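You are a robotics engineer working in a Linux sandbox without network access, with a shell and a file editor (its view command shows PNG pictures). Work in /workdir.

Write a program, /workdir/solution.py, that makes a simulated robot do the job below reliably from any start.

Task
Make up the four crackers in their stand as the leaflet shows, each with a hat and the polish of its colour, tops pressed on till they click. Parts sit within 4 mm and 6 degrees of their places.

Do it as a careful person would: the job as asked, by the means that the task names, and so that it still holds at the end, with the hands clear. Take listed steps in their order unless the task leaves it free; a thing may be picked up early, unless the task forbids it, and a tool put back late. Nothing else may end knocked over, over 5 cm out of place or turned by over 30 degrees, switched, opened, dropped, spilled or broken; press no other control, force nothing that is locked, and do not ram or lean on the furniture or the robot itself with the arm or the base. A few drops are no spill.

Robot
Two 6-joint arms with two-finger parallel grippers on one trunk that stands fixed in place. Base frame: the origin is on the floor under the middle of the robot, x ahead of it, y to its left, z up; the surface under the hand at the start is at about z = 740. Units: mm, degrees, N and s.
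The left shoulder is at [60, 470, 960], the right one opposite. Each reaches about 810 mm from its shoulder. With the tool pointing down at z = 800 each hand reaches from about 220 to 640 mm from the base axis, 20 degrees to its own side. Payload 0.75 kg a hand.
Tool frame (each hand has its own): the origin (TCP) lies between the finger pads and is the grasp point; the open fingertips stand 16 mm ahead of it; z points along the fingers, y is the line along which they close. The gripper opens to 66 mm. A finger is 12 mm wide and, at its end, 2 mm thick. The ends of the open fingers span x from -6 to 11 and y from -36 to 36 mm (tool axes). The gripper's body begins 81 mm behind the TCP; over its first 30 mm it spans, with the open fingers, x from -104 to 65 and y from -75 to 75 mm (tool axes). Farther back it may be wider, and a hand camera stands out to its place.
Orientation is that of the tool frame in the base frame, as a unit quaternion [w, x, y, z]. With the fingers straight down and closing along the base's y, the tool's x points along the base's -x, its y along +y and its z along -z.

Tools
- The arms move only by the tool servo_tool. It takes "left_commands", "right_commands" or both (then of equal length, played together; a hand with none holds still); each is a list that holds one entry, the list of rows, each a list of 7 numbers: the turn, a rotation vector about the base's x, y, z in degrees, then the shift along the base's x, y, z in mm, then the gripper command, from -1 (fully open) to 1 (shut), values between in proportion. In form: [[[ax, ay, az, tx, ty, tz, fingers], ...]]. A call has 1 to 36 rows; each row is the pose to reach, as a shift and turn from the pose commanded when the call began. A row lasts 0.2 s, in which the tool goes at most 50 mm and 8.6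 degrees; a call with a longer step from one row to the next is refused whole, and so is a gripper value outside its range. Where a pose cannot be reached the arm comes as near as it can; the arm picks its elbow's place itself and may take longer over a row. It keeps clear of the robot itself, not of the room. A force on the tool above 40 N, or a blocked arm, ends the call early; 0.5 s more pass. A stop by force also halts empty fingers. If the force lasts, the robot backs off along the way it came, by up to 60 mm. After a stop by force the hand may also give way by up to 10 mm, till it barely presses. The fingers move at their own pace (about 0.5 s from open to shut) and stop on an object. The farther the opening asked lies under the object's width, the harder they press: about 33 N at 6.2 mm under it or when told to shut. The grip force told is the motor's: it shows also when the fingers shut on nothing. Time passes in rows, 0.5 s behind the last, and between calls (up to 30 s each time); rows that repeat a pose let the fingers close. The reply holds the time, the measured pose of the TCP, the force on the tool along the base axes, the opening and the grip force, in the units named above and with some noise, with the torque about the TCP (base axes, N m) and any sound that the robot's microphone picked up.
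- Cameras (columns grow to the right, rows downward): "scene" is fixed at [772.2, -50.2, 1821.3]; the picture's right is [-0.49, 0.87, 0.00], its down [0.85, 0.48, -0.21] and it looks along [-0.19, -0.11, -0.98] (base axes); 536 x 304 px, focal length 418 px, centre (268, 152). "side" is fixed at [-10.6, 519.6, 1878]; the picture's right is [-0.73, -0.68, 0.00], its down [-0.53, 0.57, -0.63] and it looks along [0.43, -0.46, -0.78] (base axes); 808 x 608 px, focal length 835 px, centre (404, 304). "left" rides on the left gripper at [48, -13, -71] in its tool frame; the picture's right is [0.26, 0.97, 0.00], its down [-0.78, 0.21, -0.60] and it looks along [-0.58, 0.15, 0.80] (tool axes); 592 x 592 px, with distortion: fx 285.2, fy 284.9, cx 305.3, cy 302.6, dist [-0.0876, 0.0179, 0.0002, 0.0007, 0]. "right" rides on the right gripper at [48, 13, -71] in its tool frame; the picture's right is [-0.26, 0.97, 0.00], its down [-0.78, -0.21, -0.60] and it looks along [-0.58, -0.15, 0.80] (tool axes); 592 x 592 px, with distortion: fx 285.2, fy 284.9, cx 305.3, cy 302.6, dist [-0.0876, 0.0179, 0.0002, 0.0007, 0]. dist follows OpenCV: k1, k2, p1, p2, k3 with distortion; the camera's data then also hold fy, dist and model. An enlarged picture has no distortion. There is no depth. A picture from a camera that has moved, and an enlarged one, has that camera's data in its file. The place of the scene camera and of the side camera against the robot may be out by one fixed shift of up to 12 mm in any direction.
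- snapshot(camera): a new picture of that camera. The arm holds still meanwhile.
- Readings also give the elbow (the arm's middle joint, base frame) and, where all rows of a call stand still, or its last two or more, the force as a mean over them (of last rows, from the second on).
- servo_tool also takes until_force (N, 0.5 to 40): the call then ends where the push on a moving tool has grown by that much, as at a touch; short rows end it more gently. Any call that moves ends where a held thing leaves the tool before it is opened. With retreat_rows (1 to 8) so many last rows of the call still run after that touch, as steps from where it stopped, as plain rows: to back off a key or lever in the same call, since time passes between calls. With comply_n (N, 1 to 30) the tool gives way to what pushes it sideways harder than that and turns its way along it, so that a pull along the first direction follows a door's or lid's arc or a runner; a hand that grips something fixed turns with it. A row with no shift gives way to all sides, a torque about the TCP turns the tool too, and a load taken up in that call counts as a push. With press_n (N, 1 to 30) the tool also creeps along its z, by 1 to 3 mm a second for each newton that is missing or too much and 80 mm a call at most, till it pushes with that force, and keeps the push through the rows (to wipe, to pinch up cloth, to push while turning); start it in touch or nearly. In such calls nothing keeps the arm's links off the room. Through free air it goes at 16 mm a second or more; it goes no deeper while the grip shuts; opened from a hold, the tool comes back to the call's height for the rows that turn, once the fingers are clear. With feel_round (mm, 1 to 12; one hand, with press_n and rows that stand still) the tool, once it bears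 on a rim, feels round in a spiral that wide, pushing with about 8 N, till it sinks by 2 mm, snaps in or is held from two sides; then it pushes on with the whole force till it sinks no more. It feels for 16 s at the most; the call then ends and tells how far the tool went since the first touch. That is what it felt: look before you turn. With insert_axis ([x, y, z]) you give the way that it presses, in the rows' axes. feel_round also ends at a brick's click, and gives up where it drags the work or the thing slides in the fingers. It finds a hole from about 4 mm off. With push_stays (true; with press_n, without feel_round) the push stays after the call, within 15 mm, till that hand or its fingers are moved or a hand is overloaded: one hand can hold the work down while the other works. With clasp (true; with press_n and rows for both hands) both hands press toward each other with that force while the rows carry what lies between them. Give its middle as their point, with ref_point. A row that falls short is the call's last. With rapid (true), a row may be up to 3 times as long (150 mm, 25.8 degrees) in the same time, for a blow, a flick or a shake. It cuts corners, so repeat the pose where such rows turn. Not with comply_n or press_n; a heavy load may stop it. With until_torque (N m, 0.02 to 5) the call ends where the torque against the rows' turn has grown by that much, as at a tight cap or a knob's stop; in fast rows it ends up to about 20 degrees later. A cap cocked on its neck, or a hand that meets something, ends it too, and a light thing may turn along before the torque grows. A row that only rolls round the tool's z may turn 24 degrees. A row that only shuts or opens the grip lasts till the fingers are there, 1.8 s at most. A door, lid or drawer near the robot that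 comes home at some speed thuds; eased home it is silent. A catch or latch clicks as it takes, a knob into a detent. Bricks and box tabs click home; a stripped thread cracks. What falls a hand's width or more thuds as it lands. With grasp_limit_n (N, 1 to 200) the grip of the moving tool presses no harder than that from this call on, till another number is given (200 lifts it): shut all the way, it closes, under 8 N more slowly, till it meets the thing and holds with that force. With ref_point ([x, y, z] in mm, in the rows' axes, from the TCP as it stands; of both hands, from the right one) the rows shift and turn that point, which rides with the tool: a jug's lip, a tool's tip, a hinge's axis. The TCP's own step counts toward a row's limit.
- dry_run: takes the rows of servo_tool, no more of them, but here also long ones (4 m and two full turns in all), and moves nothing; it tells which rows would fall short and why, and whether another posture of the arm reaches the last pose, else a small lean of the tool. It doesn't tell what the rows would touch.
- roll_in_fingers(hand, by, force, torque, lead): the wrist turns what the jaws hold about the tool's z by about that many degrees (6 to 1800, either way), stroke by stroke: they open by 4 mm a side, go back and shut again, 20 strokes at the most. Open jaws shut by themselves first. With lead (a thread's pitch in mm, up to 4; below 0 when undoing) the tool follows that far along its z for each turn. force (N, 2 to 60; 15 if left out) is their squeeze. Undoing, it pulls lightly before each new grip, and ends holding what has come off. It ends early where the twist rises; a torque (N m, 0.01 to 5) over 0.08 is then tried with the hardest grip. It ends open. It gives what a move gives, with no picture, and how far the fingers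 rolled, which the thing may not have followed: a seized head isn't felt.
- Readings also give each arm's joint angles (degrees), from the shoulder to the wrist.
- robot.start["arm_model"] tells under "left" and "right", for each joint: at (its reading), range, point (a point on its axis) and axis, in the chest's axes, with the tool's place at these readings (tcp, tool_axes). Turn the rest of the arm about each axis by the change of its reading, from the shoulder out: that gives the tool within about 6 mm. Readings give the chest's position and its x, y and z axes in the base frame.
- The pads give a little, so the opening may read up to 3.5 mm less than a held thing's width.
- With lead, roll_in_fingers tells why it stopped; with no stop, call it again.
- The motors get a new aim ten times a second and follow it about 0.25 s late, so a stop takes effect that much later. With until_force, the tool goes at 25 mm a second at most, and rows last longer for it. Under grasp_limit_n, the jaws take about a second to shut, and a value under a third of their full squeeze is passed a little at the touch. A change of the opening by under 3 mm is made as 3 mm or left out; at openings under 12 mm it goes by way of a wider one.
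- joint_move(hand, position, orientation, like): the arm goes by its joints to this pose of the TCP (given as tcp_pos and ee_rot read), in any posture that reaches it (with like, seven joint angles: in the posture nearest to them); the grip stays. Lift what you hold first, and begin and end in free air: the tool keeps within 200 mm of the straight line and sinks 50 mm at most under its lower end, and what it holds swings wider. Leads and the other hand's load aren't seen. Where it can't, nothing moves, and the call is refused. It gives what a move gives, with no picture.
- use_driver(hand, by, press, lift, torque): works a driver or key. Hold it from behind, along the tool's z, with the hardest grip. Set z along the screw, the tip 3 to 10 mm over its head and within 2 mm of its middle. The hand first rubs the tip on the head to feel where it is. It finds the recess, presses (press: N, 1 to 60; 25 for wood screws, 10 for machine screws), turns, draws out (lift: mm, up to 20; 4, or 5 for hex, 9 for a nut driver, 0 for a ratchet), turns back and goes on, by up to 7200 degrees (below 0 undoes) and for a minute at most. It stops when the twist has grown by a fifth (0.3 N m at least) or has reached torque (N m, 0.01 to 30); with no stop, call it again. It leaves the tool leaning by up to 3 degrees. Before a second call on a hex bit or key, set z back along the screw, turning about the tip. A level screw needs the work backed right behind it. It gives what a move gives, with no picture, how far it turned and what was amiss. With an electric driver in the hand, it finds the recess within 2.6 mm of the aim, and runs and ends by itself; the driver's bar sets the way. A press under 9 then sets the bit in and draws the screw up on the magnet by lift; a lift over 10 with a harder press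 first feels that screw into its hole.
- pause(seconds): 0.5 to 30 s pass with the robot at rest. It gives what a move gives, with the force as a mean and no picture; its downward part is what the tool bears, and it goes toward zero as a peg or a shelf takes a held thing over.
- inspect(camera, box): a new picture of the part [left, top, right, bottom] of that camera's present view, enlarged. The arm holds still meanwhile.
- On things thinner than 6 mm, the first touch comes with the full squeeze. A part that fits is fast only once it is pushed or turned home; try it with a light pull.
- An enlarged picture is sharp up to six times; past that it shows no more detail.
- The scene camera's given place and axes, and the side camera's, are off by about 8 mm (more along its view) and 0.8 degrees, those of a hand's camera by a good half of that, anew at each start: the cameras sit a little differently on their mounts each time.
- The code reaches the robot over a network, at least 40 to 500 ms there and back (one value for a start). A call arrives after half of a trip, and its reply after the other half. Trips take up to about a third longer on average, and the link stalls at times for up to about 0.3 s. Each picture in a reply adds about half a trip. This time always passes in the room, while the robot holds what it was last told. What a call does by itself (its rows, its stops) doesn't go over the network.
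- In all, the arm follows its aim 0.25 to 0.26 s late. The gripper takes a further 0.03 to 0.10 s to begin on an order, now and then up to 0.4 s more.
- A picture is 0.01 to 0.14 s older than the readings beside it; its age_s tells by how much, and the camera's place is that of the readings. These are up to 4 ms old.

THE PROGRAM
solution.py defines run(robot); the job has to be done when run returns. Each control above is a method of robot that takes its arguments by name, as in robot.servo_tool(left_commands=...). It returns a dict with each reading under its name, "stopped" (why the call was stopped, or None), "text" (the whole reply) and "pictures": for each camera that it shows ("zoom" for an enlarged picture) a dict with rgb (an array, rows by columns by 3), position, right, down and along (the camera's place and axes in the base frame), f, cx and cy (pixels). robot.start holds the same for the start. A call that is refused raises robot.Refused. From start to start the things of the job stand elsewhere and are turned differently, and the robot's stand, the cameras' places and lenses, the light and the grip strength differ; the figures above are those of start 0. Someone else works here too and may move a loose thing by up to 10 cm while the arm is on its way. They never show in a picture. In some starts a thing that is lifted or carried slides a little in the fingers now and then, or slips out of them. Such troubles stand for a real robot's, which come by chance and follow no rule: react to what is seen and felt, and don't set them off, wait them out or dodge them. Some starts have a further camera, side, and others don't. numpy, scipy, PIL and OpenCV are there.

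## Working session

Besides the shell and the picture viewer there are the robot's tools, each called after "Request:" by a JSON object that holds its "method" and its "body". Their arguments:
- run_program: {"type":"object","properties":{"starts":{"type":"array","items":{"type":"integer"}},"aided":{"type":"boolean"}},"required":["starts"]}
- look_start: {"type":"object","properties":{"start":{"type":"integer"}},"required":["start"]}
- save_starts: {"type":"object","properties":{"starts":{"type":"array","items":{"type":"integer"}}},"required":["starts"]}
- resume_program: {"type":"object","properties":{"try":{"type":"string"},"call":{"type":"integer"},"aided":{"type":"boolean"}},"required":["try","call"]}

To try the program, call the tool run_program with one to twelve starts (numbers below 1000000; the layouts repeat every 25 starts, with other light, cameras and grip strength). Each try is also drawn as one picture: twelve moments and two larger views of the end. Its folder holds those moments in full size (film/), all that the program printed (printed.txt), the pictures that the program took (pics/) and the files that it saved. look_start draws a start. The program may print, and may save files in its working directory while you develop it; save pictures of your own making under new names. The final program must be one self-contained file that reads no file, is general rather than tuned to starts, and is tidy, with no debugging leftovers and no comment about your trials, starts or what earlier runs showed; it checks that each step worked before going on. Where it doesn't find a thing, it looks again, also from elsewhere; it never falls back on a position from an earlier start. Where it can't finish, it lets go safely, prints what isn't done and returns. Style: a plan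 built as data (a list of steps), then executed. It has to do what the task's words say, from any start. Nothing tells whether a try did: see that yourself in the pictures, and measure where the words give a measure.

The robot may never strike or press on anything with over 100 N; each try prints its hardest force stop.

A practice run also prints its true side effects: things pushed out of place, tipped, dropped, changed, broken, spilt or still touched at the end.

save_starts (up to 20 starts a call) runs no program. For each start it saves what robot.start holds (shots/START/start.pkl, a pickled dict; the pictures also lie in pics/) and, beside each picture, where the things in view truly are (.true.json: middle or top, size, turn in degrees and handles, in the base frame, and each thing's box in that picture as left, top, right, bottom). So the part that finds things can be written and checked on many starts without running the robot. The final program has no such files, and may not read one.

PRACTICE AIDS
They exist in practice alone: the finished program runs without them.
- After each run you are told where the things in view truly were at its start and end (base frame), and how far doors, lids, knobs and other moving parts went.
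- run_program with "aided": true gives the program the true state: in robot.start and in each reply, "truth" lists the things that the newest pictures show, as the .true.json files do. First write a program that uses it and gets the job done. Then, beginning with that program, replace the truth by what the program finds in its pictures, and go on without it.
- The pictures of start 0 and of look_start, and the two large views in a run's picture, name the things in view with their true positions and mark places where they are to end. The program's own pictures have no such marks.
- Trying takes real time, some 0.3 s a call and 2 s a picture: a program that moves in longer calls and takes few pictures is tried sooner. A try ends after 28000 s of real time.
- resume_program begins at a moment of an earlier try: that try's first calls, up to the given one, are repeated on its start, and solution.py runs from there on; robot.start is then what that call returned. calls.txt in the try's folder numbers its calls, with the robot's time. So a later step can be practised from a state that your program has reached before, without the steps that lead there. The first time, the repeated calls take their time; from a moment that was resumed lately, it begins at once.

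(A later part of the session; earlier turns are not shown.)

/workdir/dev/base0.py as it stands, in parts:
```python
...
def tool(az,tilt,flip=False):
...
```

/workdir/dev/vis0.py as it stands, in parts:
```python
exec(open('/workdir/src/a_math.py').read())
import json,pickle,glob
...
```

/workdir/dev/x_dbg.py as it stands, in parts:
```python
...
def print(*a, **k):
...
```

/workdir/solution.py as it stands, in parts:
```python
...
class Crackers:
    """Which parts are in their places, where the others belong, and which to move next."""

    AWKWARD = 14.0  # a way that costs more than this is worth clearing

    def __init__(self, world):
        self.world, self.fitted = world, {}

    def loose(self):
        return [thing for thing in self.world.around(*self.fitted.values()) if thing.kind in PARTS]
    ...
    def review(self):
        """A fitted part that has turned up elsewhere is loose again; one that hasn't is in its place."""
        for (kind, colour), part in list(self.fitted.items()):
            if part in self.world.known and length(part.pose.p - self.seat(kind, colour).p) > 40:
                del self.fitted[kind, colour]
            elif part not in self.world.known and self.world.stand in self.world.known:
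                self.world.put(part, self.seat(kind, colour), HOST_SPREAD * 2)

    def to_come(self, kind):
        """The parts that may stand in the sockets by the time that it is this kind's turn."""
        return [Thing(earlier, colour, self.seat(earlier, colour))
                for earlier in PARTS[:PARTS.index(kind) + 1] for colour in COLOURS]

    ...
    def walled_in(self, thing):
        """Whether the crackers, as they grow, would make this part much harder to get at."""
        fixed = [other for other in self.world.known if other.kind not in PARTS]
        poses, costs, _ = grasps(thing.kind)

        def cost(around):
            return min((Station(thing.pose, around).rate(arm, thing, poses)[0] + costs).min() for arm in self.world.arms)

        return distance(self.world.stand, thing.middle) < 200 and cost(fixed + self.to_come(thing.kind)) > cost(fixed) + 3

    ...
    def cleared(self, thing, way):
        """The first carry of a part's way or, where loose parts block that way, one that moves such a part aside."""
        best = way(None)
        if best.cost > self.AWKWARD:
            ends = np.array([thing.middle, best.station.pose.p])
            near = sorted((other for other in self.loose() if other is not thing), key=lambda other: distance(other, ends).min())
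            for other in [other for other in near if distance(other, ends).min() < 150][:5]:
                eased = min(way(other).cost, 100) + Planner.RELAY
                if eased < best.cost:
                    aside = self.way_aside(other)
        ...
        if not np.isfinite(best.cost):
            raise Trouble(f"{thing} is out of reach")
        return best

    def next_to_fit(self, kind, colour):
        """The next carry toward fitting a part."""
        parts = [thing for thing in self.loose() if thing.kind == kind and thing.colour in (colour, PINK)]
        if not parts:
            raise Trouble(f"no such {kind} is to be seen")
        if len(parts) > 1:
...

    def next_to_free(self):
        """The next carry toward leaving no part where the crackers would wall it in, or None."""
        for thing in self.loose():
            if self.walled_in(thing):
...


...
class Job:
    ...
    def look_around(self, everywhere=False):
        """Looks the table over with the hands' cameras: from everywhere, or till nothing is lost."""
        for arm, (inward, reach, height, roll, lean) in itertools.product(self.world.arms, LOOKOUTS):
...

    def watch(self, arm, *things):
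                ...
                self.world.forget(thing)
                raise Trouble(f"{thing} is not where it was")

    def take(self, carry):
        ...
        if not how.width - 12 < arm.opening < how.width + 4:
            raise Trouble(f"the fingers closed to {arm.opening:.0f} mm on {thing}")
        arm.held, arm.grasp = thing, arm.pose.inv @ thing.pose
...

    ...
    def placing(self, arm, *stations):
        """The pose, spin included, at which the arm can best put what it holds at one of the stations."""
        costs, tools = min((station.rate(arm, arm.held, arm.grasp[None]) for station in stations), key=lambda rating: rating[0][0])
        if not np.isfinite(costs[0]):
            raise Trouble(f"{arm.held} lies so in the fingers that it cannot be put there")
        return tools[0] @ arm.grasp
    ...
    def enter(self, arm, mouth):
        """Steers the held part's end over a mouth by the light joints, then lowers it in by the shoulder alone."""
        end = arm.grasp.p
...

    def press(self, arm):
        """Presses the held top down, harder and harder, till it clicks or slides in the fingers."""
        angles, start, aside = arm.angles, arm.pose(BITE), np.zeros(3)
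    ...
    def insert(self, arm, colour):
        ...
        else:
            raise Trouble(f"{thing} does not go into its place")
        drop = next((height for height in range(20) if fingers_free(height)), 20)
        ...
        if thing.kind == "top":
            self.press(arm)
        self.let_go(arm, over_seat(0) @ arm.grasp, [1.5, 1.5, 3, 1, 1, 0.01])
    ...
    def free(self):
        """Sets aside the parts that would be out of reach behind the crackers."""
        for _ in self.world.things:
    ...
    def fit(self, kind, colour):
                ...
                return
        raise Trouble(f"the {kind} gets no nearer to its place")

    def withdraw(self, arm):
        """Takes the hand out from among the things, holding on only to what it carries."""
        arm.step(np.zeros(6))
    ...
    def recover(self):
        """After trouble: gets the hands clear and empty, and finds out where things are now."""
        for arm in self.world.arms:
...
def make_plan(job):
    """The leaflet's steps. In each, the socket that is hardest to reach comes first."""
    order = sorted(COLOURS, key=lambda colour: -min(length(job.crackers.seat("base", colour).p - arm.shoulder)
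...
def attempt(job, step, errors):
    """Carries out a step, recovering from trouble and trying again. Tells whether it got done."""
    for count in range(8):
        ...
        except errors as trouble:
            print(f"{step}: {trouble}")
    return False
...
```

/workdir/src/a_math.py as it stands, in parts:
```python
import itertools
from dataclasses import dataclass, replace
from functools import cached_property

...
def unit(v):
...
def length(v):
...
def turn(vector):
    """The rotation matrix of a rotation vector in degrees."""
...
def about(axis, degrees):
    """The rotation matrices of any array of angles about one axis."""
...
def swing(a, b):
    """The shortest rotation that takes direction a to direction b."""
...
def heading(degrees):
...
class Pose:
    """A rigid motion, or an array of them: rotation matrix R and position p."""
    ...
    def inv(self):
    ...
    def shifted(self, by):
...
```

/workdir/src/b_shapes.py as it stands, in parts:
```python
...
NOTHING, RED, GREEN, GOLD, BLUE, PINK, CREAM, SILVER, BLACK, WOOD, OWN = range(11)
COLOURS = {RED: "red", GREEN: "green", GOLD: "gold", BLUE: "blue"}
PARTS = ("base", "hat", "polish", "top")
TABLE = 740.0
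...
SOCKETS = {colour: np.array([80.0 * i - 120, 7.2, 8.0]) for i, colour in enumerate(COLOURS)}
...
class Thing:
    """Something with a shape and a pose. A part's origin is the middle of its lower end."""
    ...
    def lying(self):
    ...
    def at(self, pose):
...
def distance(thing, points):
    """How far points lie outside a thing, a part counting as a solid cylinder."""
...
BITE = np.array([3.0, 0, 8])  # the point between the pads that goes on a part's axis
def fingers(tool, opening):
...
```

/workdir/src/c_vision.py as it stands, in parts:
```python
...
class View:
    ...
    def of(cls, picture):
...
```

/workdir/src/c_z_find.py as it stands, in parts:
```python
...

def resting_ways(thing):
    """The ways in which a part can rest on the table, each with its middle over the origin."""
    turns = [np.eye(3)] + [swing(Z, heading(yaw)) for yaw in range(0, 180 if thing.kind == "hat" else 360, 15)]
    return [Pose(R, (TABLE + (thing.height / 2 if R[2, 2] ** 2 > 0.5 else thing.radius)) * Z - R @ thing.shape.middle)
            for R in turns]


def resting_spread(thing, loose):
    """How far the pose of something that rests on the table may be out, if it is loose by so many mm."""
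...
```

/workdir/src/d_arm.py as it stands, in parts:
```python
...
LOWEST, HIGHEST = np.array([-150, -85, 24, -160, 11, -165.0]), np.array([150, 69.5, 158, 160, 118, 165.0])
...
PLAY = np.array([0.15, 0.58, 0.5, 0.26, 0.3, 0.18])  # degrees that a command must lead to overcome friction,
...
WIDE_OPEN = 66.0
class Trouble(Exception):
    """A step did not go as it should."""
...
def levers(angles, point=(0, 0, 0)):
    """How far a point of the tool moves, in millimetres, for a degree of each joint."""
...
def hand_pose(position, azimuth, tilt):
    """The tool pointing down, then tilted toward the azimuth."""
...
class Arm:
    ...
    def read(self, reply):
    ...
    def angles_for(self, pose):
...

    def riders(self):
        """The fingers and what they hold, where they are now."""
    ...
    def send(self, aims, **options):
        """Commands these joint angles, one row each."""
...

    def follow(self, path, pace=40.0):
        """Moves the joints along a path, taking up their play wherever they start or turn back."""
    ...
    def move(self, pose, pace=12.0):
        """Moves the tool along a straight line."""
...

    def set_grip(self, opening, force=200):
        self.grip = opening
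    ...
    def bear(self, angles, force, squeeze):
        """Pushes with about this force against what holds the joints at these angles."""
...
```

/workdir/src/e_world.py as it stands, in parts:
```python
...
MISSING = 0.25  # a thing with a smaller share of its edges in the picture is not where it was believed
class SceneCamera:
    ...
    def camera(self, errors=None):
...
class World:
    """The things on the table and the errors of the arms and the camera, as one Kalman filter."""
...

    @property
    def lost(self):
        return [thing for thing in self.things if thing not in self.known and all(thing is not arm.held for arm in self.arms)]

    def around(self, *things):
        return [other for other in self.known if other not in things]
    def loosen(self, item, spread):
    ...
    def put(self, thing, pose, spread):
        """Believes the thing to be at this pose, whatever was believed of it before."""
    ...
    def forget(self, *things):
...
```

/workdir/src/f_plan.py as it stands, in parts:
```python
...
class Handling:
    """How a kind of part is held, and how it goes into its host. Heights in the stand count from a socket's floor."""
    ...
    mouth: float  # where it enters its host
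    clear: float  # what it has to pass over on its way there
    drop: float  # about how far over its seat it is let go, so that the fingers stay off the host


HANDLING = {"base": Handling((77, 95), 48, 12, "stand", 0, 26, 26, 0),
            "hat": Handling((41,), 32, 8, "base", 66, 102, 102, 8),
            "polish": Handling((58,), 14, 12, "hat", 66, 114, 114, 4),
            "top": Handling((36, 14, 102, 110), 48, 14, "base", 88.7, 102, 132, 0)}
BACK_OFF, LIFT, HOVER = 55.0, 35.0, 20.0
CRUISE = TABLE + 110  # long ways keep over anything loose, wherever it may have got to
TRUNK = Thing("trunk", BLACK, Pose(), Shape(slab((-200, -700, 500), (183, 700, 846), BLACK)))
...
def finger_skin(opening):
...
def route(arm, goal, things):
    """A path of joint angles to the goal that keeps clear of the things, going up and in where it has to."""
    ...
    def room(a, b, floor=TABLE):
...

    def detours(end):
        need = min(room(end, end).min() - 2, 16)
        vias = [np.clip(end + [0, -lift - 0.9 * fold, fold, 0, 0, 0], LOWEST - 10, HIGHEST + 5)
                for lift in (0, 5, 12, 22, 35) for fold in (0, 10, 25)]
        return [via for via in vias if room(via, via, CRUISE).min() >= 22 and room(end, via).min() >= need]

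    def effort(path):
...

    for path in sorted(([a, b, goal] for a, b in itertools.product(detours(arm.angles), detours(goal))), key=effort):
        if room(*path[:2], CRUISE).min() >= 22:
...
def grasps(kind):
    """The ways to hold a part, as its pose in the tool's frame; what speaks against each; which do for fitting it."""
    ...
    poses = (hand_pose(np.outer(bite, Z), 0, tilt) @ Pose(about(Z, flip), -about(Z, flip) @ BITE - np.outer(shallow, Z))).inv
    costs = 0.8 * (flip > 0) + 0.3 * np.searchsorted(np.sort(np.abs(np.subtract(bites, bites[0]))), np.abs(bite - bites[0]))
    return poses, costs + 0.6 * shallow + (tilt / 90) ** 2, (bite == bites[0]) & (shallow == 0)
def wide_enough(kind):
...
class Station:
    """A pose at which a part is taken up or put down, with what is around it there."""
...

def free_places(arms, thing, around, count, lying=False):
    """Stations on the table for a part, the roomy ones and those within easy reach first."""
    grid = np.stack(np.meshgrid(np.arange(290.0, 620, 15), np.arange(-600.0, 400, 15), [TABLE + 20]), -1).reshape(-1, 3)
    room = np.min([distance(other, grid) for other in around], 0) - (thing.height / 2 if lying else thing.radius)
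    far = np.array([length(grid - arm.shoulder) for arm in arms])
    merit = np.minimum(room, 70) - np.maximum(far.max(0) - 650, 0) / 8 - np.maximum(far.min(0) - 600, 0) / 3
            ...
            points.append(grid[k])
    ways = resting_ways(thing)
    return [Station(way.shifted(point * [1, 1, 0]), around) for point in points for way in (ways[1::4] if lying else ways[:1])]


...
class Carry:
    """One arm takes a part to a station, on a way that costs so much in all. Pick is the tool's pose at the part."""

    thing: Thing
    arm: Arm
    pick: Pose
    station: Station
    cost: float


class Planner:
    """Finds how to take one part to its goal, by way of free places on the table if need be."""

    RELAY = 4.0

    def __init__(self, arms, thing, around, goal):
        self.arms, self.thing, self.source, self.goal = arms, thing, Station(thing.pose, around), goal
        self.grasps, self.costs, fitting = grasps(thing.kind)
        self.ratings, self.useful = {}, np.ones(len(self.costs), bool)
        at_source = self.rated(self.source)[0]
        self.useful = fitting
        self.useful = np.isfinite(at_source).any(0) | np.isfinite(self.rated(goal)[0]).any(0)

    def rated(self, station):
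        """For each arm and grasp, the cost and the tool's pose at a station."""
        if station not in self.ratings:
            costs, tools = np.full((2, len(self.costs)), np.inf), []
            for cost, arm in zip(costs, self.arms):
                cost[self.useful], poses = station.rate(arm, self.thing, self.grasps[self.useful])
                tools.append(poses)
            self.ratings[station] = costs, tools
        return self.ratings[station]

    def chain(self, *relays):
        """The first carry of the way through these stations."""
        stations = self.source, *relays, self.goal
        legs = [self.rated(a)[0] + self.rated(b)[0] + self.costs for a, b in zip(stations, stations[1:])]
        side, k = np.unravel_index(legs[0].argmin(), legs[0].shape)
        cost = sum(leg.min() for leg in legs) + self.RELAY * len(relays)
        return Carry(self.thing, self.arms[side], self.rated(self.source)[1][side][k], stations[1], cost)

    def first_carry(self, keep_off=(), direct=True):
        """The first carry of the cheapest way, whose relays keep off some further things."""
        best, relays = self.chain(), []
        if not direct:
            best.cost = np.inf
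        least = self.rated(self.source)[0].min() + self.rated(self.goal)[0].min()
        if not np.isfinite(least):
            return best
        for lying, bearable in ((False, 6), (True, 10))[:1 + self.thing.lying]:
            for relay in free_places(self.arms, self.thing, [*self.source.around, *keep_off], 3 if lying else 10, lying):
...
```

View /tmp/a.png

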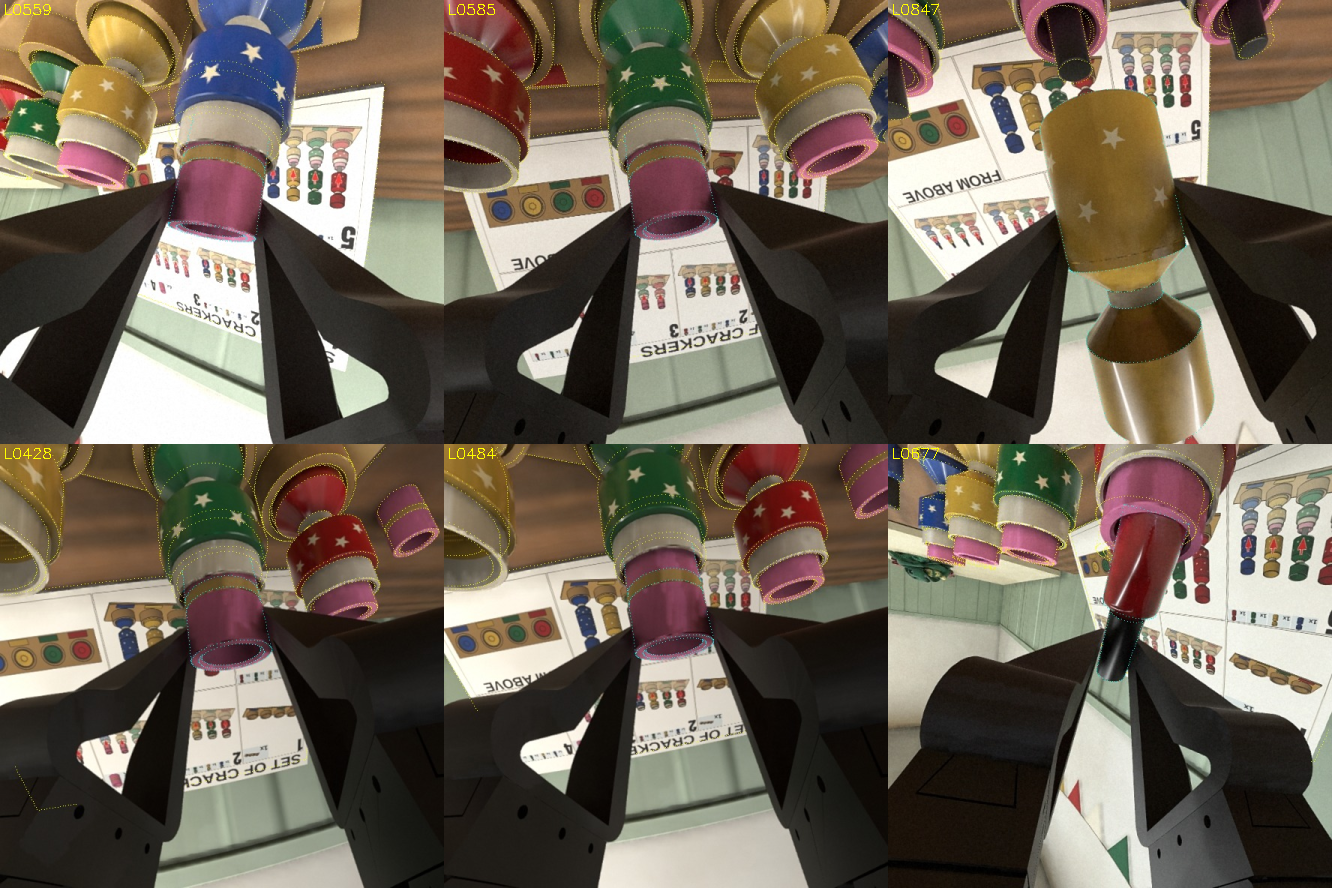

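```bash
cd /workdir; cp -r src src_023; python - <<'E'
def sub(p,*pairs):
    s=open(p).read()
    for a,b in pairs:
        assert s.count(a)==1,(p,a,s.count(a)); s=s.replace(a,b)
    open(p,'w').write(s)
sub('src/a_math.py',("import itertools\n","import itertools\nfrom contextlib import suppress\n"))
sub('src/c_z_find.py',('''def resting_ways(thing):
    """The ways in which a part can rest on the table, each with its middle over the origin."""
    turns = [np.eye(3)] + [swing(Z, heading(yaw)) for yaw in range(0, 180 if thing.kind == "hat" else 360, 15)]
    return [Pose(R, (TABLE + (thing.height / 2 if R[2, 2] ** 2 > 0.5 else thing.radius)) * Z - R @ thing.shape.middle)
            for R in turns]
''','''def on_table(thing, R):
    """The pose of a part that is turned so and touches the table, with its middle over the origin."""
    return Pose(R, (TABLE + thing.height / 2 * abs(R[2, 2]) + thing.radius * length(R[:2, 2])) * Z - R @ thing.shape.middle)


def resting_ways(thing):
    """The ways in which a part can rest on the table: first standing, then lying."""
    yaws = range(0, 180 if thing.kind == "hat" else 360, 15)
    return [on_table(thing, R) for R in [np.eye(3)] + [swing(Z, heading(yaw)) for yaw in yaws]]
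'''))
sub('src/d_arm.py',('''    def riders(self):''','''    @property
    def holding(self):
        return self.grip == 0 and self.opening > 6

    def riders(self):'''),
('''    def set_grip(self''','''    def wiggle(self, point, radius, down):
        """Circles a point of the tool sideways, with the shoulder bearing down by so many millimetres more."""
        slopes = levers(self.angles, point)
        light = np.array([0.1, 0, 0.3, 1, 1, 0])
        solve = light[:, None] * np.linalg.pinv((slopes * light[:, None]).T, 0.1)
        aim, aims = self.aim - np.eye(6)[1] * down / slopes[1, 2], []
        for angle in range(0, 720, 45):
            way = np.tanh(3 * solve @ heading(angle + 90) * length(slopes))
            aims.append(aim + solve @ heading(angle) * radius * min(1, 0.5 + angle / 720) + PLAY * way)
        self.send(aims + [aim] * 2)

    def set_grip(self'''))
sub('src/f_plan.py',('Handling((41,), 32,','Handling((41,), 34,'),('Handling((58,), 14,','Handling((58,), 15,'),('102, 110), 48,','102, 110), 47,'),
("BACK_OFF, LIFT, HOVER = 55.0, 35.0, 20.0","BACK_OFF, LIFT = 55.0, 35.0"),
("costs = 0.8 * (flip > 0)","costs = 2.5 * (flip > 0)"),
('''    def detours(end):
        need = min(room(end, end).min() - 2, 16)
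        vias = [np.clip(end + [0, -lift - 0.9 * fold, fold, 0, 0, 0], LOWEST - 10, HIGHEST + 5)
                for lift in (0, 5, 12, 22, 35) for fold in (0, 10, 25)]
        return [via for via in vias if room(via, via, CRUISE).min() >= 22 and room(end, via).min() >= need]
''','''    def detours(end, slack):
        need = min(room(end, end).min() - 2, 16)
        vias = [np.clip(end + [0, -lift - 0.9 * fold, fold, 0, 0, 0], LOWEST - 10, HIGHEST + 5)
                for lift in (0, 5, 12, 22, 35) for fold in (0, 10, 25)]
        rooms = [(room(end, via).min(), via) for via in vias if room(via, via, CRUISE).min() >= 22]
        need = min(need, max([need - slack, *[gap for gap, _ in rooms]]))
        return [via for gap, via in rooms if gap >= need]
'''),
("itertools.product(detours(arm.angles), detours(goal))","itertools.product(detours(arm.angles, 20), detours(goal, 3))"),
('''def free_places(arms, thing, around, count, lying=False):
    """Stations on the table for a part, the roomy ones and those within easy reach first."""
''','''def free_places(arms, thing, around, count, ways):
    """Stations for a part that rests in these ways, at the table's roomiest places within easy reach."""
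'''),
("    room = np.min([distance(other, grid) for other in around], 0) - (thing.height / 2 if lying else thing.radius)\n",
 "    girth = thing.height / 2 if thing.at(ways[0]).lying else thing.radius\n    room = np.min([distance(other, grid) for other in (*around, TRUNK)], 0) - girth\n"),
('''    ways = resting_ways(thing)
    return [Station(way.shifted(point * [1, 1, 0]), around) for point in points for way in (ways[1::4] if lying else ways[:1])]
''','''    return [Station(way.shifted(point * [1, 1, 0]), around) for point in points for way in ways]
'''))
s=open('src/f_plan.py').read(); i=s.index('class Planner:')
s=s[:i]+'''class Planner:
    """Finds how to take one part from its station to a goal, by way of free places on the table if need be."""

    RELAY = 4.0

    def __init__(self, arms, thing, source, goal):
        self.arms, self.thing, self.source, self.goal = arms, thing, source, goal
        self.grasps, self.grasp_costs, fitting = grasps(thing.kind)
        self.costs, self.tools = {}, {}
        self.rate(source, np.ones_like(fitting))
        self.rate(goal, fitting)

    def rate(self, station, wanted):
        """Notes, for each arm and wanted grasp, the cost and the tool's pose at a station."""
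        costs, self.tools[station] = zip(*[station.rate(arm, self.thing, self.grasps[wanted]) for arm in self.arms])
        self.costs[station] = np.full((len(self.arms), len(wanted)), np.inf)
        self.costs[station][:, wanted] = costs

    def chain(self, *relays):
        """The first carry of the way through these stations."""
        stations = self.source, *relays, self.goal
        legs = [self.costs[a] + self.costs[b] + self.grasp_costs for a, b in zip(stations, stations[1:])]
        side, k = np.unravel_index(legs[0].argmin(), legs[0].shape)
        cost = sum(leg.min() for leg in legs) + self.RELAY * len(relays)
        return Carry(self.thing, self.arms[side], self.tools[self.source][side][k], self.source.rise, stations[1], cost)

    def first_carry(self, keep_off=(), direct=True):
        """The first carry of the cheapest way, whose relays keep off some further things."""
        best, relays, ways = self.chain(), [], resting_ways(self.thing)
        if not direct:
            best.cost = np.inf
        ends = np.array([self.costs[self.source], self.costs[self.goal]])
        least = ends.min((1, 2)).sum()
        for count, resting, bearable in ((10, ways[:1], 6), (3, ways[1::4], 10))[:1 + self.thing.lying]:
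            for relay in free_places(self.arms, self.thing, [*self.source.around, *keep_off], count, resting):
                if best.cost > least + bearable + 0.3 * len(relays):
                    self.rate(relay, np.isfinite(ends).any((0, 1)))
                    relays.append(relay)
                    best = min(best, self.chain(relay), key=lambda carry: carry.cost)
        return min([best, *[self.chain(*pair) for pair in itertools.permutations(relays, 2)]], key=lambda carry: carry.cost)
'''
s=s.replace('''    """One arm takes a part to a station, on a way that costs so much in all. Pick is the tool's pose at the part."""

    thing: Thing
    arm: Arm
    pick: Pose
    station: Station
    cost: float
''','''    """One arm takes a part to a station."""

    thing: Thing
    arm: Arm
    pick: Pose  # the tool's pose at the part
    rise: float  # how far straight up it lifts the part
    station: Station
    cost: float  # of the part's whole way to its goal
''')
open('src/f_plan.py','w').write(s)
E
cat > src/g_crackers.py <<'E'


# --------------------------------------------------------------------------------- the crackers

SEATED_SPREAD = np.array([1.3, 1.3, 0.4, 0.5, 0.5, 0.1])  # how far a part in its place may be from that place


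class Crackers:
    """Which parts are in their places, where the others belong, and which to move next."""

    AWKWARD = 14.0  # a way that costs more than this is worth clearing

    def __init__(self, world):
        self.world, self.fitted, self.clicked = world, {}, set()

    def loose(self):
        return [thing for thing in self.world.around(*self.fitted.values()) if thing.kind in PARTS]

    def host(self, kind, colour):
        return self.fitted.get((HANDLING[kind].host, colour), self.world.stand)

    def hosts(self, colour):
        return [self.world.stand] + [part for (_, its), part in self.fitted.items() if its == colour]

    def seat(self, kind, colour):
        host = self.host(kind, colour)
        floor = SOCKETS[colour] if host is self.world.stand else -HANDLING[host.kind].seat * Z
        return host.pose @ Pose(p=floor + HANDLING[kind].seat * Z)

    def settle(self, colour):
        """Believes this cracker's fitted parts to be in their places, give or take their play."""
        for kind in PARTS:
            if (kind, colour) in self.fitted:
                self.world.put(self.fitted[kind, colour], self.seat(kind, colour), SEATED_SPREAD)

    def review(self):
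        """A fitted part that has turned up elsewhere is loose again; one that hasn't is in its place."""
        if self.world.stand in self.world.known:
            for (kind, colour), part in list(self.fitted.items()):
                if part in self.world.known and length(part.pose.p - self.seat(kind, colour).p) > 40:
                    del self.fitted[kind, colour]
            for colour in COLOURS:
                self.settle(colour)

    def to_come(self, kind):
        """The parts that may stand in the sockets by the time that it is this kind's turn."""
        return [Thing(earlier, colour, self.seat(earlier, colour))
                for earlier in PARTS[:PARTS.index(kind) + 1] for colour in COLOURS]

    def colour_of(self, thing):
        if thing.colour in COLOURS:
            return thing.colour
        return min(COLOURS, key=lambda colour: length(self.seat(thing.kind, colour).p - thing.middle))

    def goal(self, thing, colour, around):
        how = HANDLING[thing.kind]
        return Station(self.seat(thing.kind, colour).shifted(how.drop * Z), around, self.hosts(colour),
                       how.hover - how.seat - how.drop)

    def source(self, thing, around):
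        """The station of a loose part, which may be stuck on its way into a cracker."""
        for colour in COLOURS:
            if length((thing.pose.p - self.seat(thing.kind, colour).p)[:2]) < 15:
                return replace(self.goal(thing, colour, around), pose=thing.pose)
        return Station(thing.pose, around)

    def walled_in(self, thing):
        """Whether the crackers, as they grow, would make this part much harder to get at."""
        fixed = [other for other in self.world.known if other.kind not in PARTS]
        poses, costs, _ = grasps(thing.kind)

        def cost(around):
            return min((Station(thing.pose, around).rate(arm, thing, poses)[0] + costs).min() for arm in self.world.arms)

        return distance(self.world.stand, thing.middle) < 200 and cost(fixed + self.to_come(thing.kind)) > cost(fixed) + 3

    def way_in(self, thing, colour, without=None):
        around = self.world.around(thing, without)
        return Planner(self.world.arms, thing, self.source(thing, around), self.goal(thing, colour, around)).first_carry()

    def way_aside(self, thing, without=None):
        around = self.world.around(thing, without)
        goal = self.goal(thing, self.colour_of(thing), [other for other in around if other.kind not in PARTS])
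        planner = Planner(self.world.arms, thing, self.source(thing, around), goal)
        return planner.first_carry([thing, *self.to_come(thing.kind)], direct=False)

    def cleared(self, thing, way):
        """The first carry of a part's way or, where loose parts block that way, one that moves such a part aside."""
        best = way(None)
        if best.cost > self.AWKWARD:
            ends = np.array([thing.middle, best.station.pose.p])
            near = sorted((other for other in self.loose() if other is not thing), key=lambda other: distance(other, ends).min())
            for other in [other for other in near if distance(other, ends).min() < 150][:5]:
                eased = min(way(other).cost, 100) + Planner.RELAY
                if eased < best.cost:
                    aside = self.way_aside(other)
                    best = min(best, replace(aside, cost=eased + aside.cost), key=lambda carry: carry.cost)
        if not np.isfinite(best.cost):
            raise Trouble(f"{thing} is out of reach")
        return best

    def next_to_fit(self, kind, colour):
        """The next carry toward fitting a part."""
        parts = [thing for thing in self.loose() if thing.kind == kind and thing.colour in (colour, PINK)]
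        if not parts:
            raise Trouble(f"no such {kind} is to be seen")
        if len(parts) > 1:
            parts.sort(key=lambda thing: self.way_in(thing, colour).cost)
        return self.cleared(parts[0], lambda without: self.way_in(parts[0], colour, without))

    def next_to_free(self):
        """The next carry toward leaving no part where the crackers would wall it in, or None."""
        for thing in self.loose():
            if self.walled_in(thing):
                return self.cleared(thing, lambda without: self.way_aside(thing, without))
        return None
E
python - <<'E'
p='/workdir/src/f_plan.py'; s=open(p).read()
s=s.replace("    clear: float  # what it has to pass over on its way there\n","    hover: float  # the height at which it is brought there\n")
s=s.replace('"stand", 0, 26, 26, 0)','"stand", 0, 26, 54, 0)').replace('"base", 66, 102, 102, 8)','"base", 66, 102, 130, 8)').replace('"hat", 66, 114, 114, 4)','"hat", 66, 114, 142, 4)').replace('88.7, 102, 132, 0)','88.7, 102, 152, 0)')
open(p,'w').write(s)
E
cat > src/h_job.py <<'E'


# ------------------------------------------------------------------------------------- the job

# Where the hands go to look the table over: bearing from the shoulder (inward), reach, height, roll and lean.
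LOOKOUTS = ((40, 330, 1040, 0, 0), (70, 380, 1020, -35, 12), (40, 500, 1020, 30, -12), (5, 400, 1030, -20, 10))


def backed(tool, by):
    return tool.shifted(-by * tool.axis)


class Hands:
    """What the arms do with one part. Each action looks whether it has worked, and raises Trouble if it hasn't."""

    def __init__(self, world, crackers):
        self.world, self.crackers = world, crackers
        self.way_back = {}  # for an arm that is among the things, the pose to which it can go straight back

    def park(self, *arms):
        for arm in arms:
            if np.abs(arm.angles - arm.parked).max() > 8:
                arm.follow(route(arm, arm.parked, self.world.known))

    def travel(self, arm, pose):
        self.park(*[other for other in self.world.arms if other is not arm])
        arm.follow(route(arm, arm.angles_for(pose), self.world.known))

    def go_back(self, arm):
        arm.move(self.way_back.pop(arm))

    def watch(self, arm, *things):
        """Takes a look, in which these things have to be about where they are believed."""
        if arm.held and not arm.holding:
            raise Trouble(f"{arm.held} has slipped out of the fingers")
        matches = self.world.look(arm, [thing for thing in things if thing is not arm.held])
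        for thing in things:
            if matches.get(thing, 1) < MISSING:
                self.world.forget(thing)
                raise Trouble(f"{thing} is not where it was")

    def grasp(self, arm, thing, pick):
        how, hold, lead = HANDLING[thing.kind], thing.pose.inv @ pick, np.zeros(3)
        arm.grip = wide_enough(thing.kind)
        self.travel(arm, backed(pick, BACK_OFF))
        self.way_back[arm] = arm.pose
        self.world.loosen(thing, resting_spread(thing, 1.5))
        self.watch(arm, thing)
        for _ in range(3):
            arm.move(backed(thing.pose @ hold, 28))
            self.watch(arm, thing)
            arm.move((thing.pose @ hold).shifted(lead))
            self.watch(arm, thing)
            miss = arm.pose(BITE) - (thing.pose @ hold)(BITE)
            if length(miss) < 3.8:
                break
            lead = np.clip(lead - 0.6 * miss, -4, 4)
        arm.set_grip(0, how.squeeze)
        if not how.width - 12 < arm.opening < how.width + 4:
            raise Trouble(f"the fingers closed to {arm.opening:.0f} mm on {thing}")
        arm.held, arm.grasp = thing, arm.pose.inv @ thing.pose
        self.world.forget(thing)

    def take(self, carry):
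        self.grasp(carry.arm, carry.thing, carry.pick)
        self.way_back[carry.arm] = carry.arm.pose.shifted(carry.rise * Z)
        self.go_back(carry.arm)
        self.watch(carry.arm)

    def let_go(self, arm, pose, spread):
        thing, arm.held = arm.held, None
        self.world.put(thing, pose, spread)
        self.way_back[arm] = backed(arm.pose, BACK_OFF)
        arm.set_grip(wide_enough(thing.kind))
        self.go_back(arm)

    def placing(self, arm, stations):
        """The pose, spin included, at which the arm can best put what it holds at one of the stations."""
        ratings = [station.rate(arm, arm.held, arm.grasp[None]) for station in stations]
        costs, tools = min(ratings, key=lambda rating: rating[0][0], default=([np.inf], None))
        if not np.isfinite(costs[0]):
            raise Trouble(f"{arm.held} lies so in the fingers that it cannot be put there")
        return tools[0] @ arm.grasp

    def set_down(self, arm, place):
        thing = arm.held
        self.travel(arm, place.shifted(LIFT * Z) @ arm.grasp.inv)
        self.way_back[arm] = arm.pose
        self.watch(arm)
        arm.move(place.shifted(14 * Z) @ arm.grasp.inv)
        self.watch(arm)
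        arm.move(place.shifted(-1.5 * Z) @ arm.grasp.inv, 8)
        self.let_go(arm, place, resting_spread(thing.at(place), 3))
        self.watch(arm, thing)

    def put_aside(self, arm):
        """Sets the held part down anywhere: standing if it can be, else lying, else as it is held."""
        thing, ways, place = arm.held, resting_ways(arm.held), None
        around = self.world.known + (self.crackers.to_come("top") if self.world.stand in self.world.known else [])
        as_held = on_table(thing, hand_pose(0 * Z, -40 * arm.side, 25).R @ arm.grasp.R)
        for count, resting in ((12, ways[:1]), (6, ways[1::4]), (12, [as_held])):
            with suppress(Trouble):
                place = place or self.placing(arm, free_places(self.world.arms, thing, around, count, resting))
        if place is None:
            raise Trouble(f"there is no place to set {thing} down")
        self.set_down(arm, place)

    def aim(self, arm, mouth):
        """Steers the held part's end over a mouth by the light joints, then lowers it in by the shoulder alone."""
        end = arm.grasp.p
        for tolerance in (0.5, 0.6, 0.7, 0.8, 1.0, 1.3, np.inf):
            slopes, way = levers(arm.angles + arm.errors[:6], end), mouth - arm.pose(end)
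            aside = (way - slopes[1] * min(way[2], 0) / slopes[1, 2])[:2]
            if length(aside) < tolerance:
                break
            ease = np.array([0.1, 0, 0, 1, 1, 0])
            change = ease * np.linalg.lstsq((slopes[:, :2] * ease[:, None]).T, aside, rcond=None)[0]
            arm.step(change * (length(slopes * change[:, None]) > 0.25))
        arm.step(np.eye(6)[1] * (way[2] - 7) / slopes[1, 2])

    def holding_at(self, arm, point):
        """The tool's pose with the held part upright and its lower end at a point."""
        turned = arm.pose.R @ arm.grasp.R
        return Pose(swing(turned[:, 2], Z) @ turned, point) @ arm.grasp.inv

    def enter(self, arm, colour, farther):
        """Tries to put the held part's end into its host, aiming so many millimetres farther from the camera.

        Gives the part's seat if it is in, else None.
        """
        thing, how, crackers = arm.held, HANDLING[arm.held.kind], self.crackers
        host, depth = crackers.host(thing.kind, colour), how.mouth - how.seat

        def look(*things):
            self.world.loosen(self.world.stand, resting_spread(self.world.stand, 1) * [1, 1, 0, 0, 0, 1])
            crackers.settle(colour)
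            self.watch(arm, thing, *things)
            return crackers.seat(thing.kind, colour).p

        if abs(arm.grasp.inv(BITE)[2] - how.bites[0]) > 20:
            raise Trouble(f"{thing} has slid too far in the fingers")
        place = self.placing(arm, [crackers.goal(thing, colour, self.world.known)])
        self.travel(arm, place.shifted((how.hover - how.seat - how.drop) * Z) @ arm.grasp.inv)
        self.way_back[arm] = arm.pose
        seat = look(self.world.stand) if host is self.world.stand else look()
        arm.move(self.holding_at(arm, seat + (depth + 11) * Z), 8)
        seat = look(host)
        self.aim(arm, seat + depth * Z + farther * unit((seat - arm.camera().p) * [1, 1, 0]))
        for radius in (2, None):
            self.watch(arm, thing)
            if arm.pose(arm.grasp.p)[2] < seat[2] + depth - 4.5:
                return seat
            if radius:
                arm.wiggle(arm.grasp.p, radius, 2)
        self.way_back[arm] = arm.pose.shifted((how.hover - how.mouth) * Z)
        self.go_back(arm)
        self.watch(arm, thing)
        return None

    def lower(self, arm, host, seat):
        """Lowers the held part in its host, as far as it goes with the fingers clear of the host."""
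        thing = arm.held
        skin = np.vstack([finger_skin(opening) for opening in np.linspace(arm.opening, wide_enough(thing.kind), 4)])
        drop = next((height for height in range(20) if not HANDLING[thing.kind].drop
                     or distance(host, self.holding_at(arm, seat + height * Z)(skin)).min() > 3), 20)
        for _ in range(4):
            arm.move(self.holding_at(arm, seat + drop * Z), 8)
            self.watch(arm, thing)
            if arm.pose(arm.grasp.p)[2] < seat[2] + drop + 3.5:
                return
        raise Trouble(f"{thing} sticks on its way in")

    def press(self, arm, colour):
        """Presses the held top down, harder and harder, till it clicks or slides in the fingers."""
        angles, start, aside, squeeze = arm.angles, arm.pose(BITE), np.zeros(3), HANDLING["top"].squeeze
        for push in np.arange(2.0, 32, 2):
            moved = arm.pose(BITE) - start
            if arm.clicked or moved[2] < -12:
                break
            aside -= 0.3 * moved * [1, 1, 0]
            arm.bear(angles, aside - push * Z, min(squeeze + push, 32))
        arm.bear(arm.angles, np.zeros(3), squeeze)

    def leave(self, arm, colour):
        """Lets go of a part in its place, and looks whether it sits there."""
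        thing, crackers = arm.held, self.crackers
        seat, crackers.fitted[thing.kind, colour] = crackers.seat(thing.kind, colour), thing
        if thing.kind == "top" and arm.clicked:
            crackers.clicked.add(colour)
        self.let_go(arm, seat, SEATED_SPREAD)
        crackers.settle(colour)
        height = self.world.height_of(arm, thing)
        if colour not in crackers.clicked and height != 0:
            del crackers.fitted[thing.kind, colour]
            if height is None:
                self.world.forget(thing)
            else:
                self.world.put(thing, seat.shifted(height * Z), 2 * SEATED_SPREAD)
            raise Trouble(f"{thing} does not sit in its place")

    def insert(self, arm, colour):
        thing, arm.clicked = arm.held, False
        seats = (self.enter(arm, colour, farther) for farther in (0, 0, 1.5, -1.5))
        seat = next((seat for seat in seats if seat is not None), None)
        if seat is None:
            raise Trouble(f"{thing} does not go into its place")
        try:
            self.lower(arm, self.crackers.host(thing.kind, colour), seat)
            if thing.kind == "top":
                self.press(arm, colour)
        except Trouble:
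            if arm.holding and not arm.clicked:  # else it may well be in its place
                raise
        self.leave(arm, colour)

    def withdraw(self, arm):
        """Takes the hand out from among the things, holding on only to what it carries."""
        arm.rest()
        if arm.grip == 0 and not (arm.held and arm.holding):
            arm.held = None
            arm.set_grip(min(arm.opening + 18, WIDE_OPEN))
        if arm in self.way_back:
            self.go_back(arm)


class Job:
    """The actions that the plan is made of."""

    TRIES = 8

    def __init__(self, robot):
        self.world, self.errors, self.upset = World(robot), (Trouble, robot.Refused), False
        self.crackers = Crackers(self.world)
        self.hands = Hands(self.world, self.crackers)

    def attempt(self, step):
        """Carries out a step, recovering from trouble and trying again. Tells whether it got done."""
        for _ in range(self.TRIES):
            try:
                if self.upset:
                    self.recover()
                getattr(self, step.action)(*step.part)
                return True
            except self.errors as trouble:
                print(f"{step}: {trouble}")
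                self.upset = True
        return False

    def recover(self):
        """After trouble: gets the hands clear and empty, and finds out where things are now."""
        for arm in self.world.arms:
            self.hands.withdraw(arm)
        self.survey()
        for arm in self.world.arms:
            if arm.held:
                self.hands.put_aside(arm)
        self.look_around()
        self.upset = False

    def survey(self):
        self.hands.park(*self.world.arms)
        self.world.survey(self.crackers.fitted.values())
        self.crackers.review()

    def look_around(self, everywhere=False):
        """Looks the table over with the hands' cameras: from everywhere, or till nothing is lost."""
        for arm, (inward, reach, height, roll, lean) in itertools.product(self.world.arms, LOOKOUTS):
            if everywhere or self.world.lost:
                azimuth = -arm.side * inward
                pose = hand_pose((arm.shoulder + reach * heading(azimuth)) * [1, 1, 0] + height * Z, azimuth, 0)
                self.hands.travel(arm, pose @ Pose(about(X, lean) @ about(Z, roll)))
                self.world.look(arm, seeking=True)
                self.crackers.review()

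    def carry_out(self, carry, colour=None):
        self.hands.take(carry)
        if carry.station.hosts:
            self.hands.insert(carry.arm, colour)
        else:
            self.hands.set_down(carry.arm, self.hands.placing(carry.arm, [carry.station]))

    def find(self):
        """Finds the things. The views from all sides also show how the arms differ from their readings."""
        self.survey()
        self.look_around(everywhere=True)
        for thing in self.world.lost:
            if thing.kind not in PARTS:
                raise Trouble(f"{thing} is not to be seen")

    def free(self):
        """Sets aside the parts that would be out of reach behind the crackers."""
        for _ in self.world.things:
            carry = self.crackers.next_to_free()
            if carry is None:
                return
            self.carry_out(carry)

    def fit(self, kind, colour):
        """Puts a part in its place, and before it any earlier one of its cracker that has come out."""
        for _ in range(10):
            missing = [due for due in PARTS[:PARTS.index(kind) + 1] if (due, colour) not in self.crackers.fitted]
            if not missing:
                return
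            if self.world.stand in self.world.lost:
                raise Trouble("the stand is not to be seen")
            self.carry_out(self.crackers.next_to_fit(missing[0], colour), colour)
        raise Trouble(f"the {kind} gets no nearer to its place")

    def click(self, kind, colour):
        """Presses a top again that has not clicked."""
        self.fit(kind, colour)
        if colour not in self.crackers.clicked:
            top = self.crackers.fitted[kind, colour]
            carry = self.crackers.way_in(top, colour)
            if not carry.station.hosts or not np.isfinite(carry.cost):
                raise Trouble(f"{top} is out of reach")
            self.hands.grasp(carry.arm, top, carry.pick)
            carry.arm.clicked = False
            with suppress(Trouble):
                self.hands.press(carry.arm, colour)
            self.hands.leave(carry.arm, colour)
        if colour not in self.crackers.clicked:
            raise Trouble("no click was heard")

    def withdraw(self):
        self.hands.park(*self.world.arms)


@dataclass(frozen=True)
class Step:
    """An action of the Job, and the part (kind, colour) that it is for."""

    action: str
    part: tuple = ()

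    def __str__(self):
        return self.action + (f" the {self.part[0]} of the {COLOURS[self.part[1]]} cracker" if self.part else "")


def make_plan(job):
    """The leaflet's steps. In each, the socket that is hardest to reach comes first."""
    order = sorted(COLOURS, key=lambda colour: -min(length(job.crackers.seat("base", colour).p - arm.shoulder)
                                                   for arm in job.world.arms))
    return [Step("free"),
            *[Step("fit", (kind, colour)) for kind in PARTS for colour in order],
            *[Step("click", ("top", colour)) for colour in order]]


def run(robot):
    job, failed = Job(robot), []
    if job.attempt(Step("find")):
        for step in make_plan(job):
            waiting = step.part and any(step.part[1:] == other.part[1:] for other in failed)
            if waiting or not job.attempt(step):
                failed.append(step)
    else:
        print("Not done: nothing was made up.")
    job.attempt(Step("withdraw"))
    for step in failed:
        if step.part:
            print(f"Not done: {step}.")
E
python - <<'E'
def sub(p,*pairs):
    s=open(p).read()
    for a,b in pairs:
        assert s.count(a)==1,(p,a,s.count(a)); s=s.replace(a,b)
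    open(p,'w').write(s)
sub('/workdir/src/d_arm.py',('''    def follow(self''','''    def rest(self):
        """Tells the arm to stay where it is, whatever it was told before."""
        self.read(self.robot.pause(seconds=0.5))
        with suppress(Trouble, self.robot.Refused):
            self.step(np.zeros(6))

    def follow(self'''))
sub('/workdir/src/h_job.py',("def press(self, arm, colour):","def press(self, arm):"),("self.press(arm, colour)","self.press(arm)"),("self.hands.press(carry.arm, colour)","self.hands.press(carry.arm)"))
E
sed -n '/def look(self/,$p' src/e_world.py | head -30; ls dev
```

```text
    def look(self, arm, focus=(), seeking=False):
        """Takes a picture with the hand's camera and corrects the beliefs. Gives how well it shows each thing."""
        view = arm.snapshot()
        self.loosen(arm, Arm.WOBBLE * min(1, 0.3 + np.abs(arm.angles - arm.looked_from).max() / 20))
        arm.looked_from = arm.angles
        verdict = {arm.held: self.refit_held(arm, view)} if arm.held else {}
        verdict |= self.absorb_nearest(arm, view, focus)
        if seeking and self.lost:
            level = stitched([View(view.image, arm.camera(), view.focal, view.centre, view.distortion)],
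                             NEAR_CORNER, FAR_CORNER, SceneCamera.GRAIN)
            found = [thing for thing in self.seek(level, level.pose, arm.riders()) if thing.kind != "leaflet"]
            verdict |= self.absorb_nearest(arm, view, found) if found else {}
        return verdict

    def absorb_nearest(self, arm, view, focus):
        camera = arm.camera()
        shown = [thing for thing in self.known if thing.kind != "leaflet" and thing not in focus
                 and camera.inv(thing.middle)[2] > 20 and length(thing.middle - camera.p) < 600
                 and view.holds(view.project(camera, thing.middle), -60 if thing is self.stand else 0)]
        things = [*focus, *sorted(shown, key=lambda thing: length(thing.middle - camera.p) - thing.shape.reach)][:9]
        for thing in things:
            self.loosen(thing, resting_spread(thing, 0.2) * [1, 1, 0.1, 0.1, 0.1, 1])
        return self.absorb(arm, view, things, arm.riders()) if things else {}

    def refit_held(self, arm, view):
        """Finds how the held part lies in the fingers. Gives how well the picture shows it there."""
        around = [fingers(Pose(), arm.opening), *[thing.at(arm.pose.inv @ thing.pose) for thing in self.known]]
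        best = None
        for slide, pivot in sorted(itertools.product((0, -15, 15, -30, 30), range(-90, 91, 15)), key=lambda slip: length(slip)):
            fit = fit_gripped(view, arm.mount, arm.held.at(slipped(arm.grasp, slide, 0, pivot)), around)
base0.py
bias.py
build.sh
calib.py
cols.py
ctl1.py
dims.py
dims2.py
extra0.pkl
extra13.pkl
find1.py
find2.py
fing.py
fmask.py
g1.png
g2.png
held1.py
held2.py
held3.py
held4.py
hsvstat.py
hy.py
kin.pkl
kin1.py
kin2.py
lay.py
leaf.py
lib.py
m.py
m1.png
m2.png
m3.png
mont.py
plan1.py
plan2.py
plot.py
pres.py
pres2.py
ramp2.py
replay.py
sag.pkl
sag.py
sure.py
survey.py
survey.txt
vis0.py
x_ctl.py
x_dbg.py
x_hys.py
x_probe.py
x_ramp.py
x_t1.py
zoom.py
```

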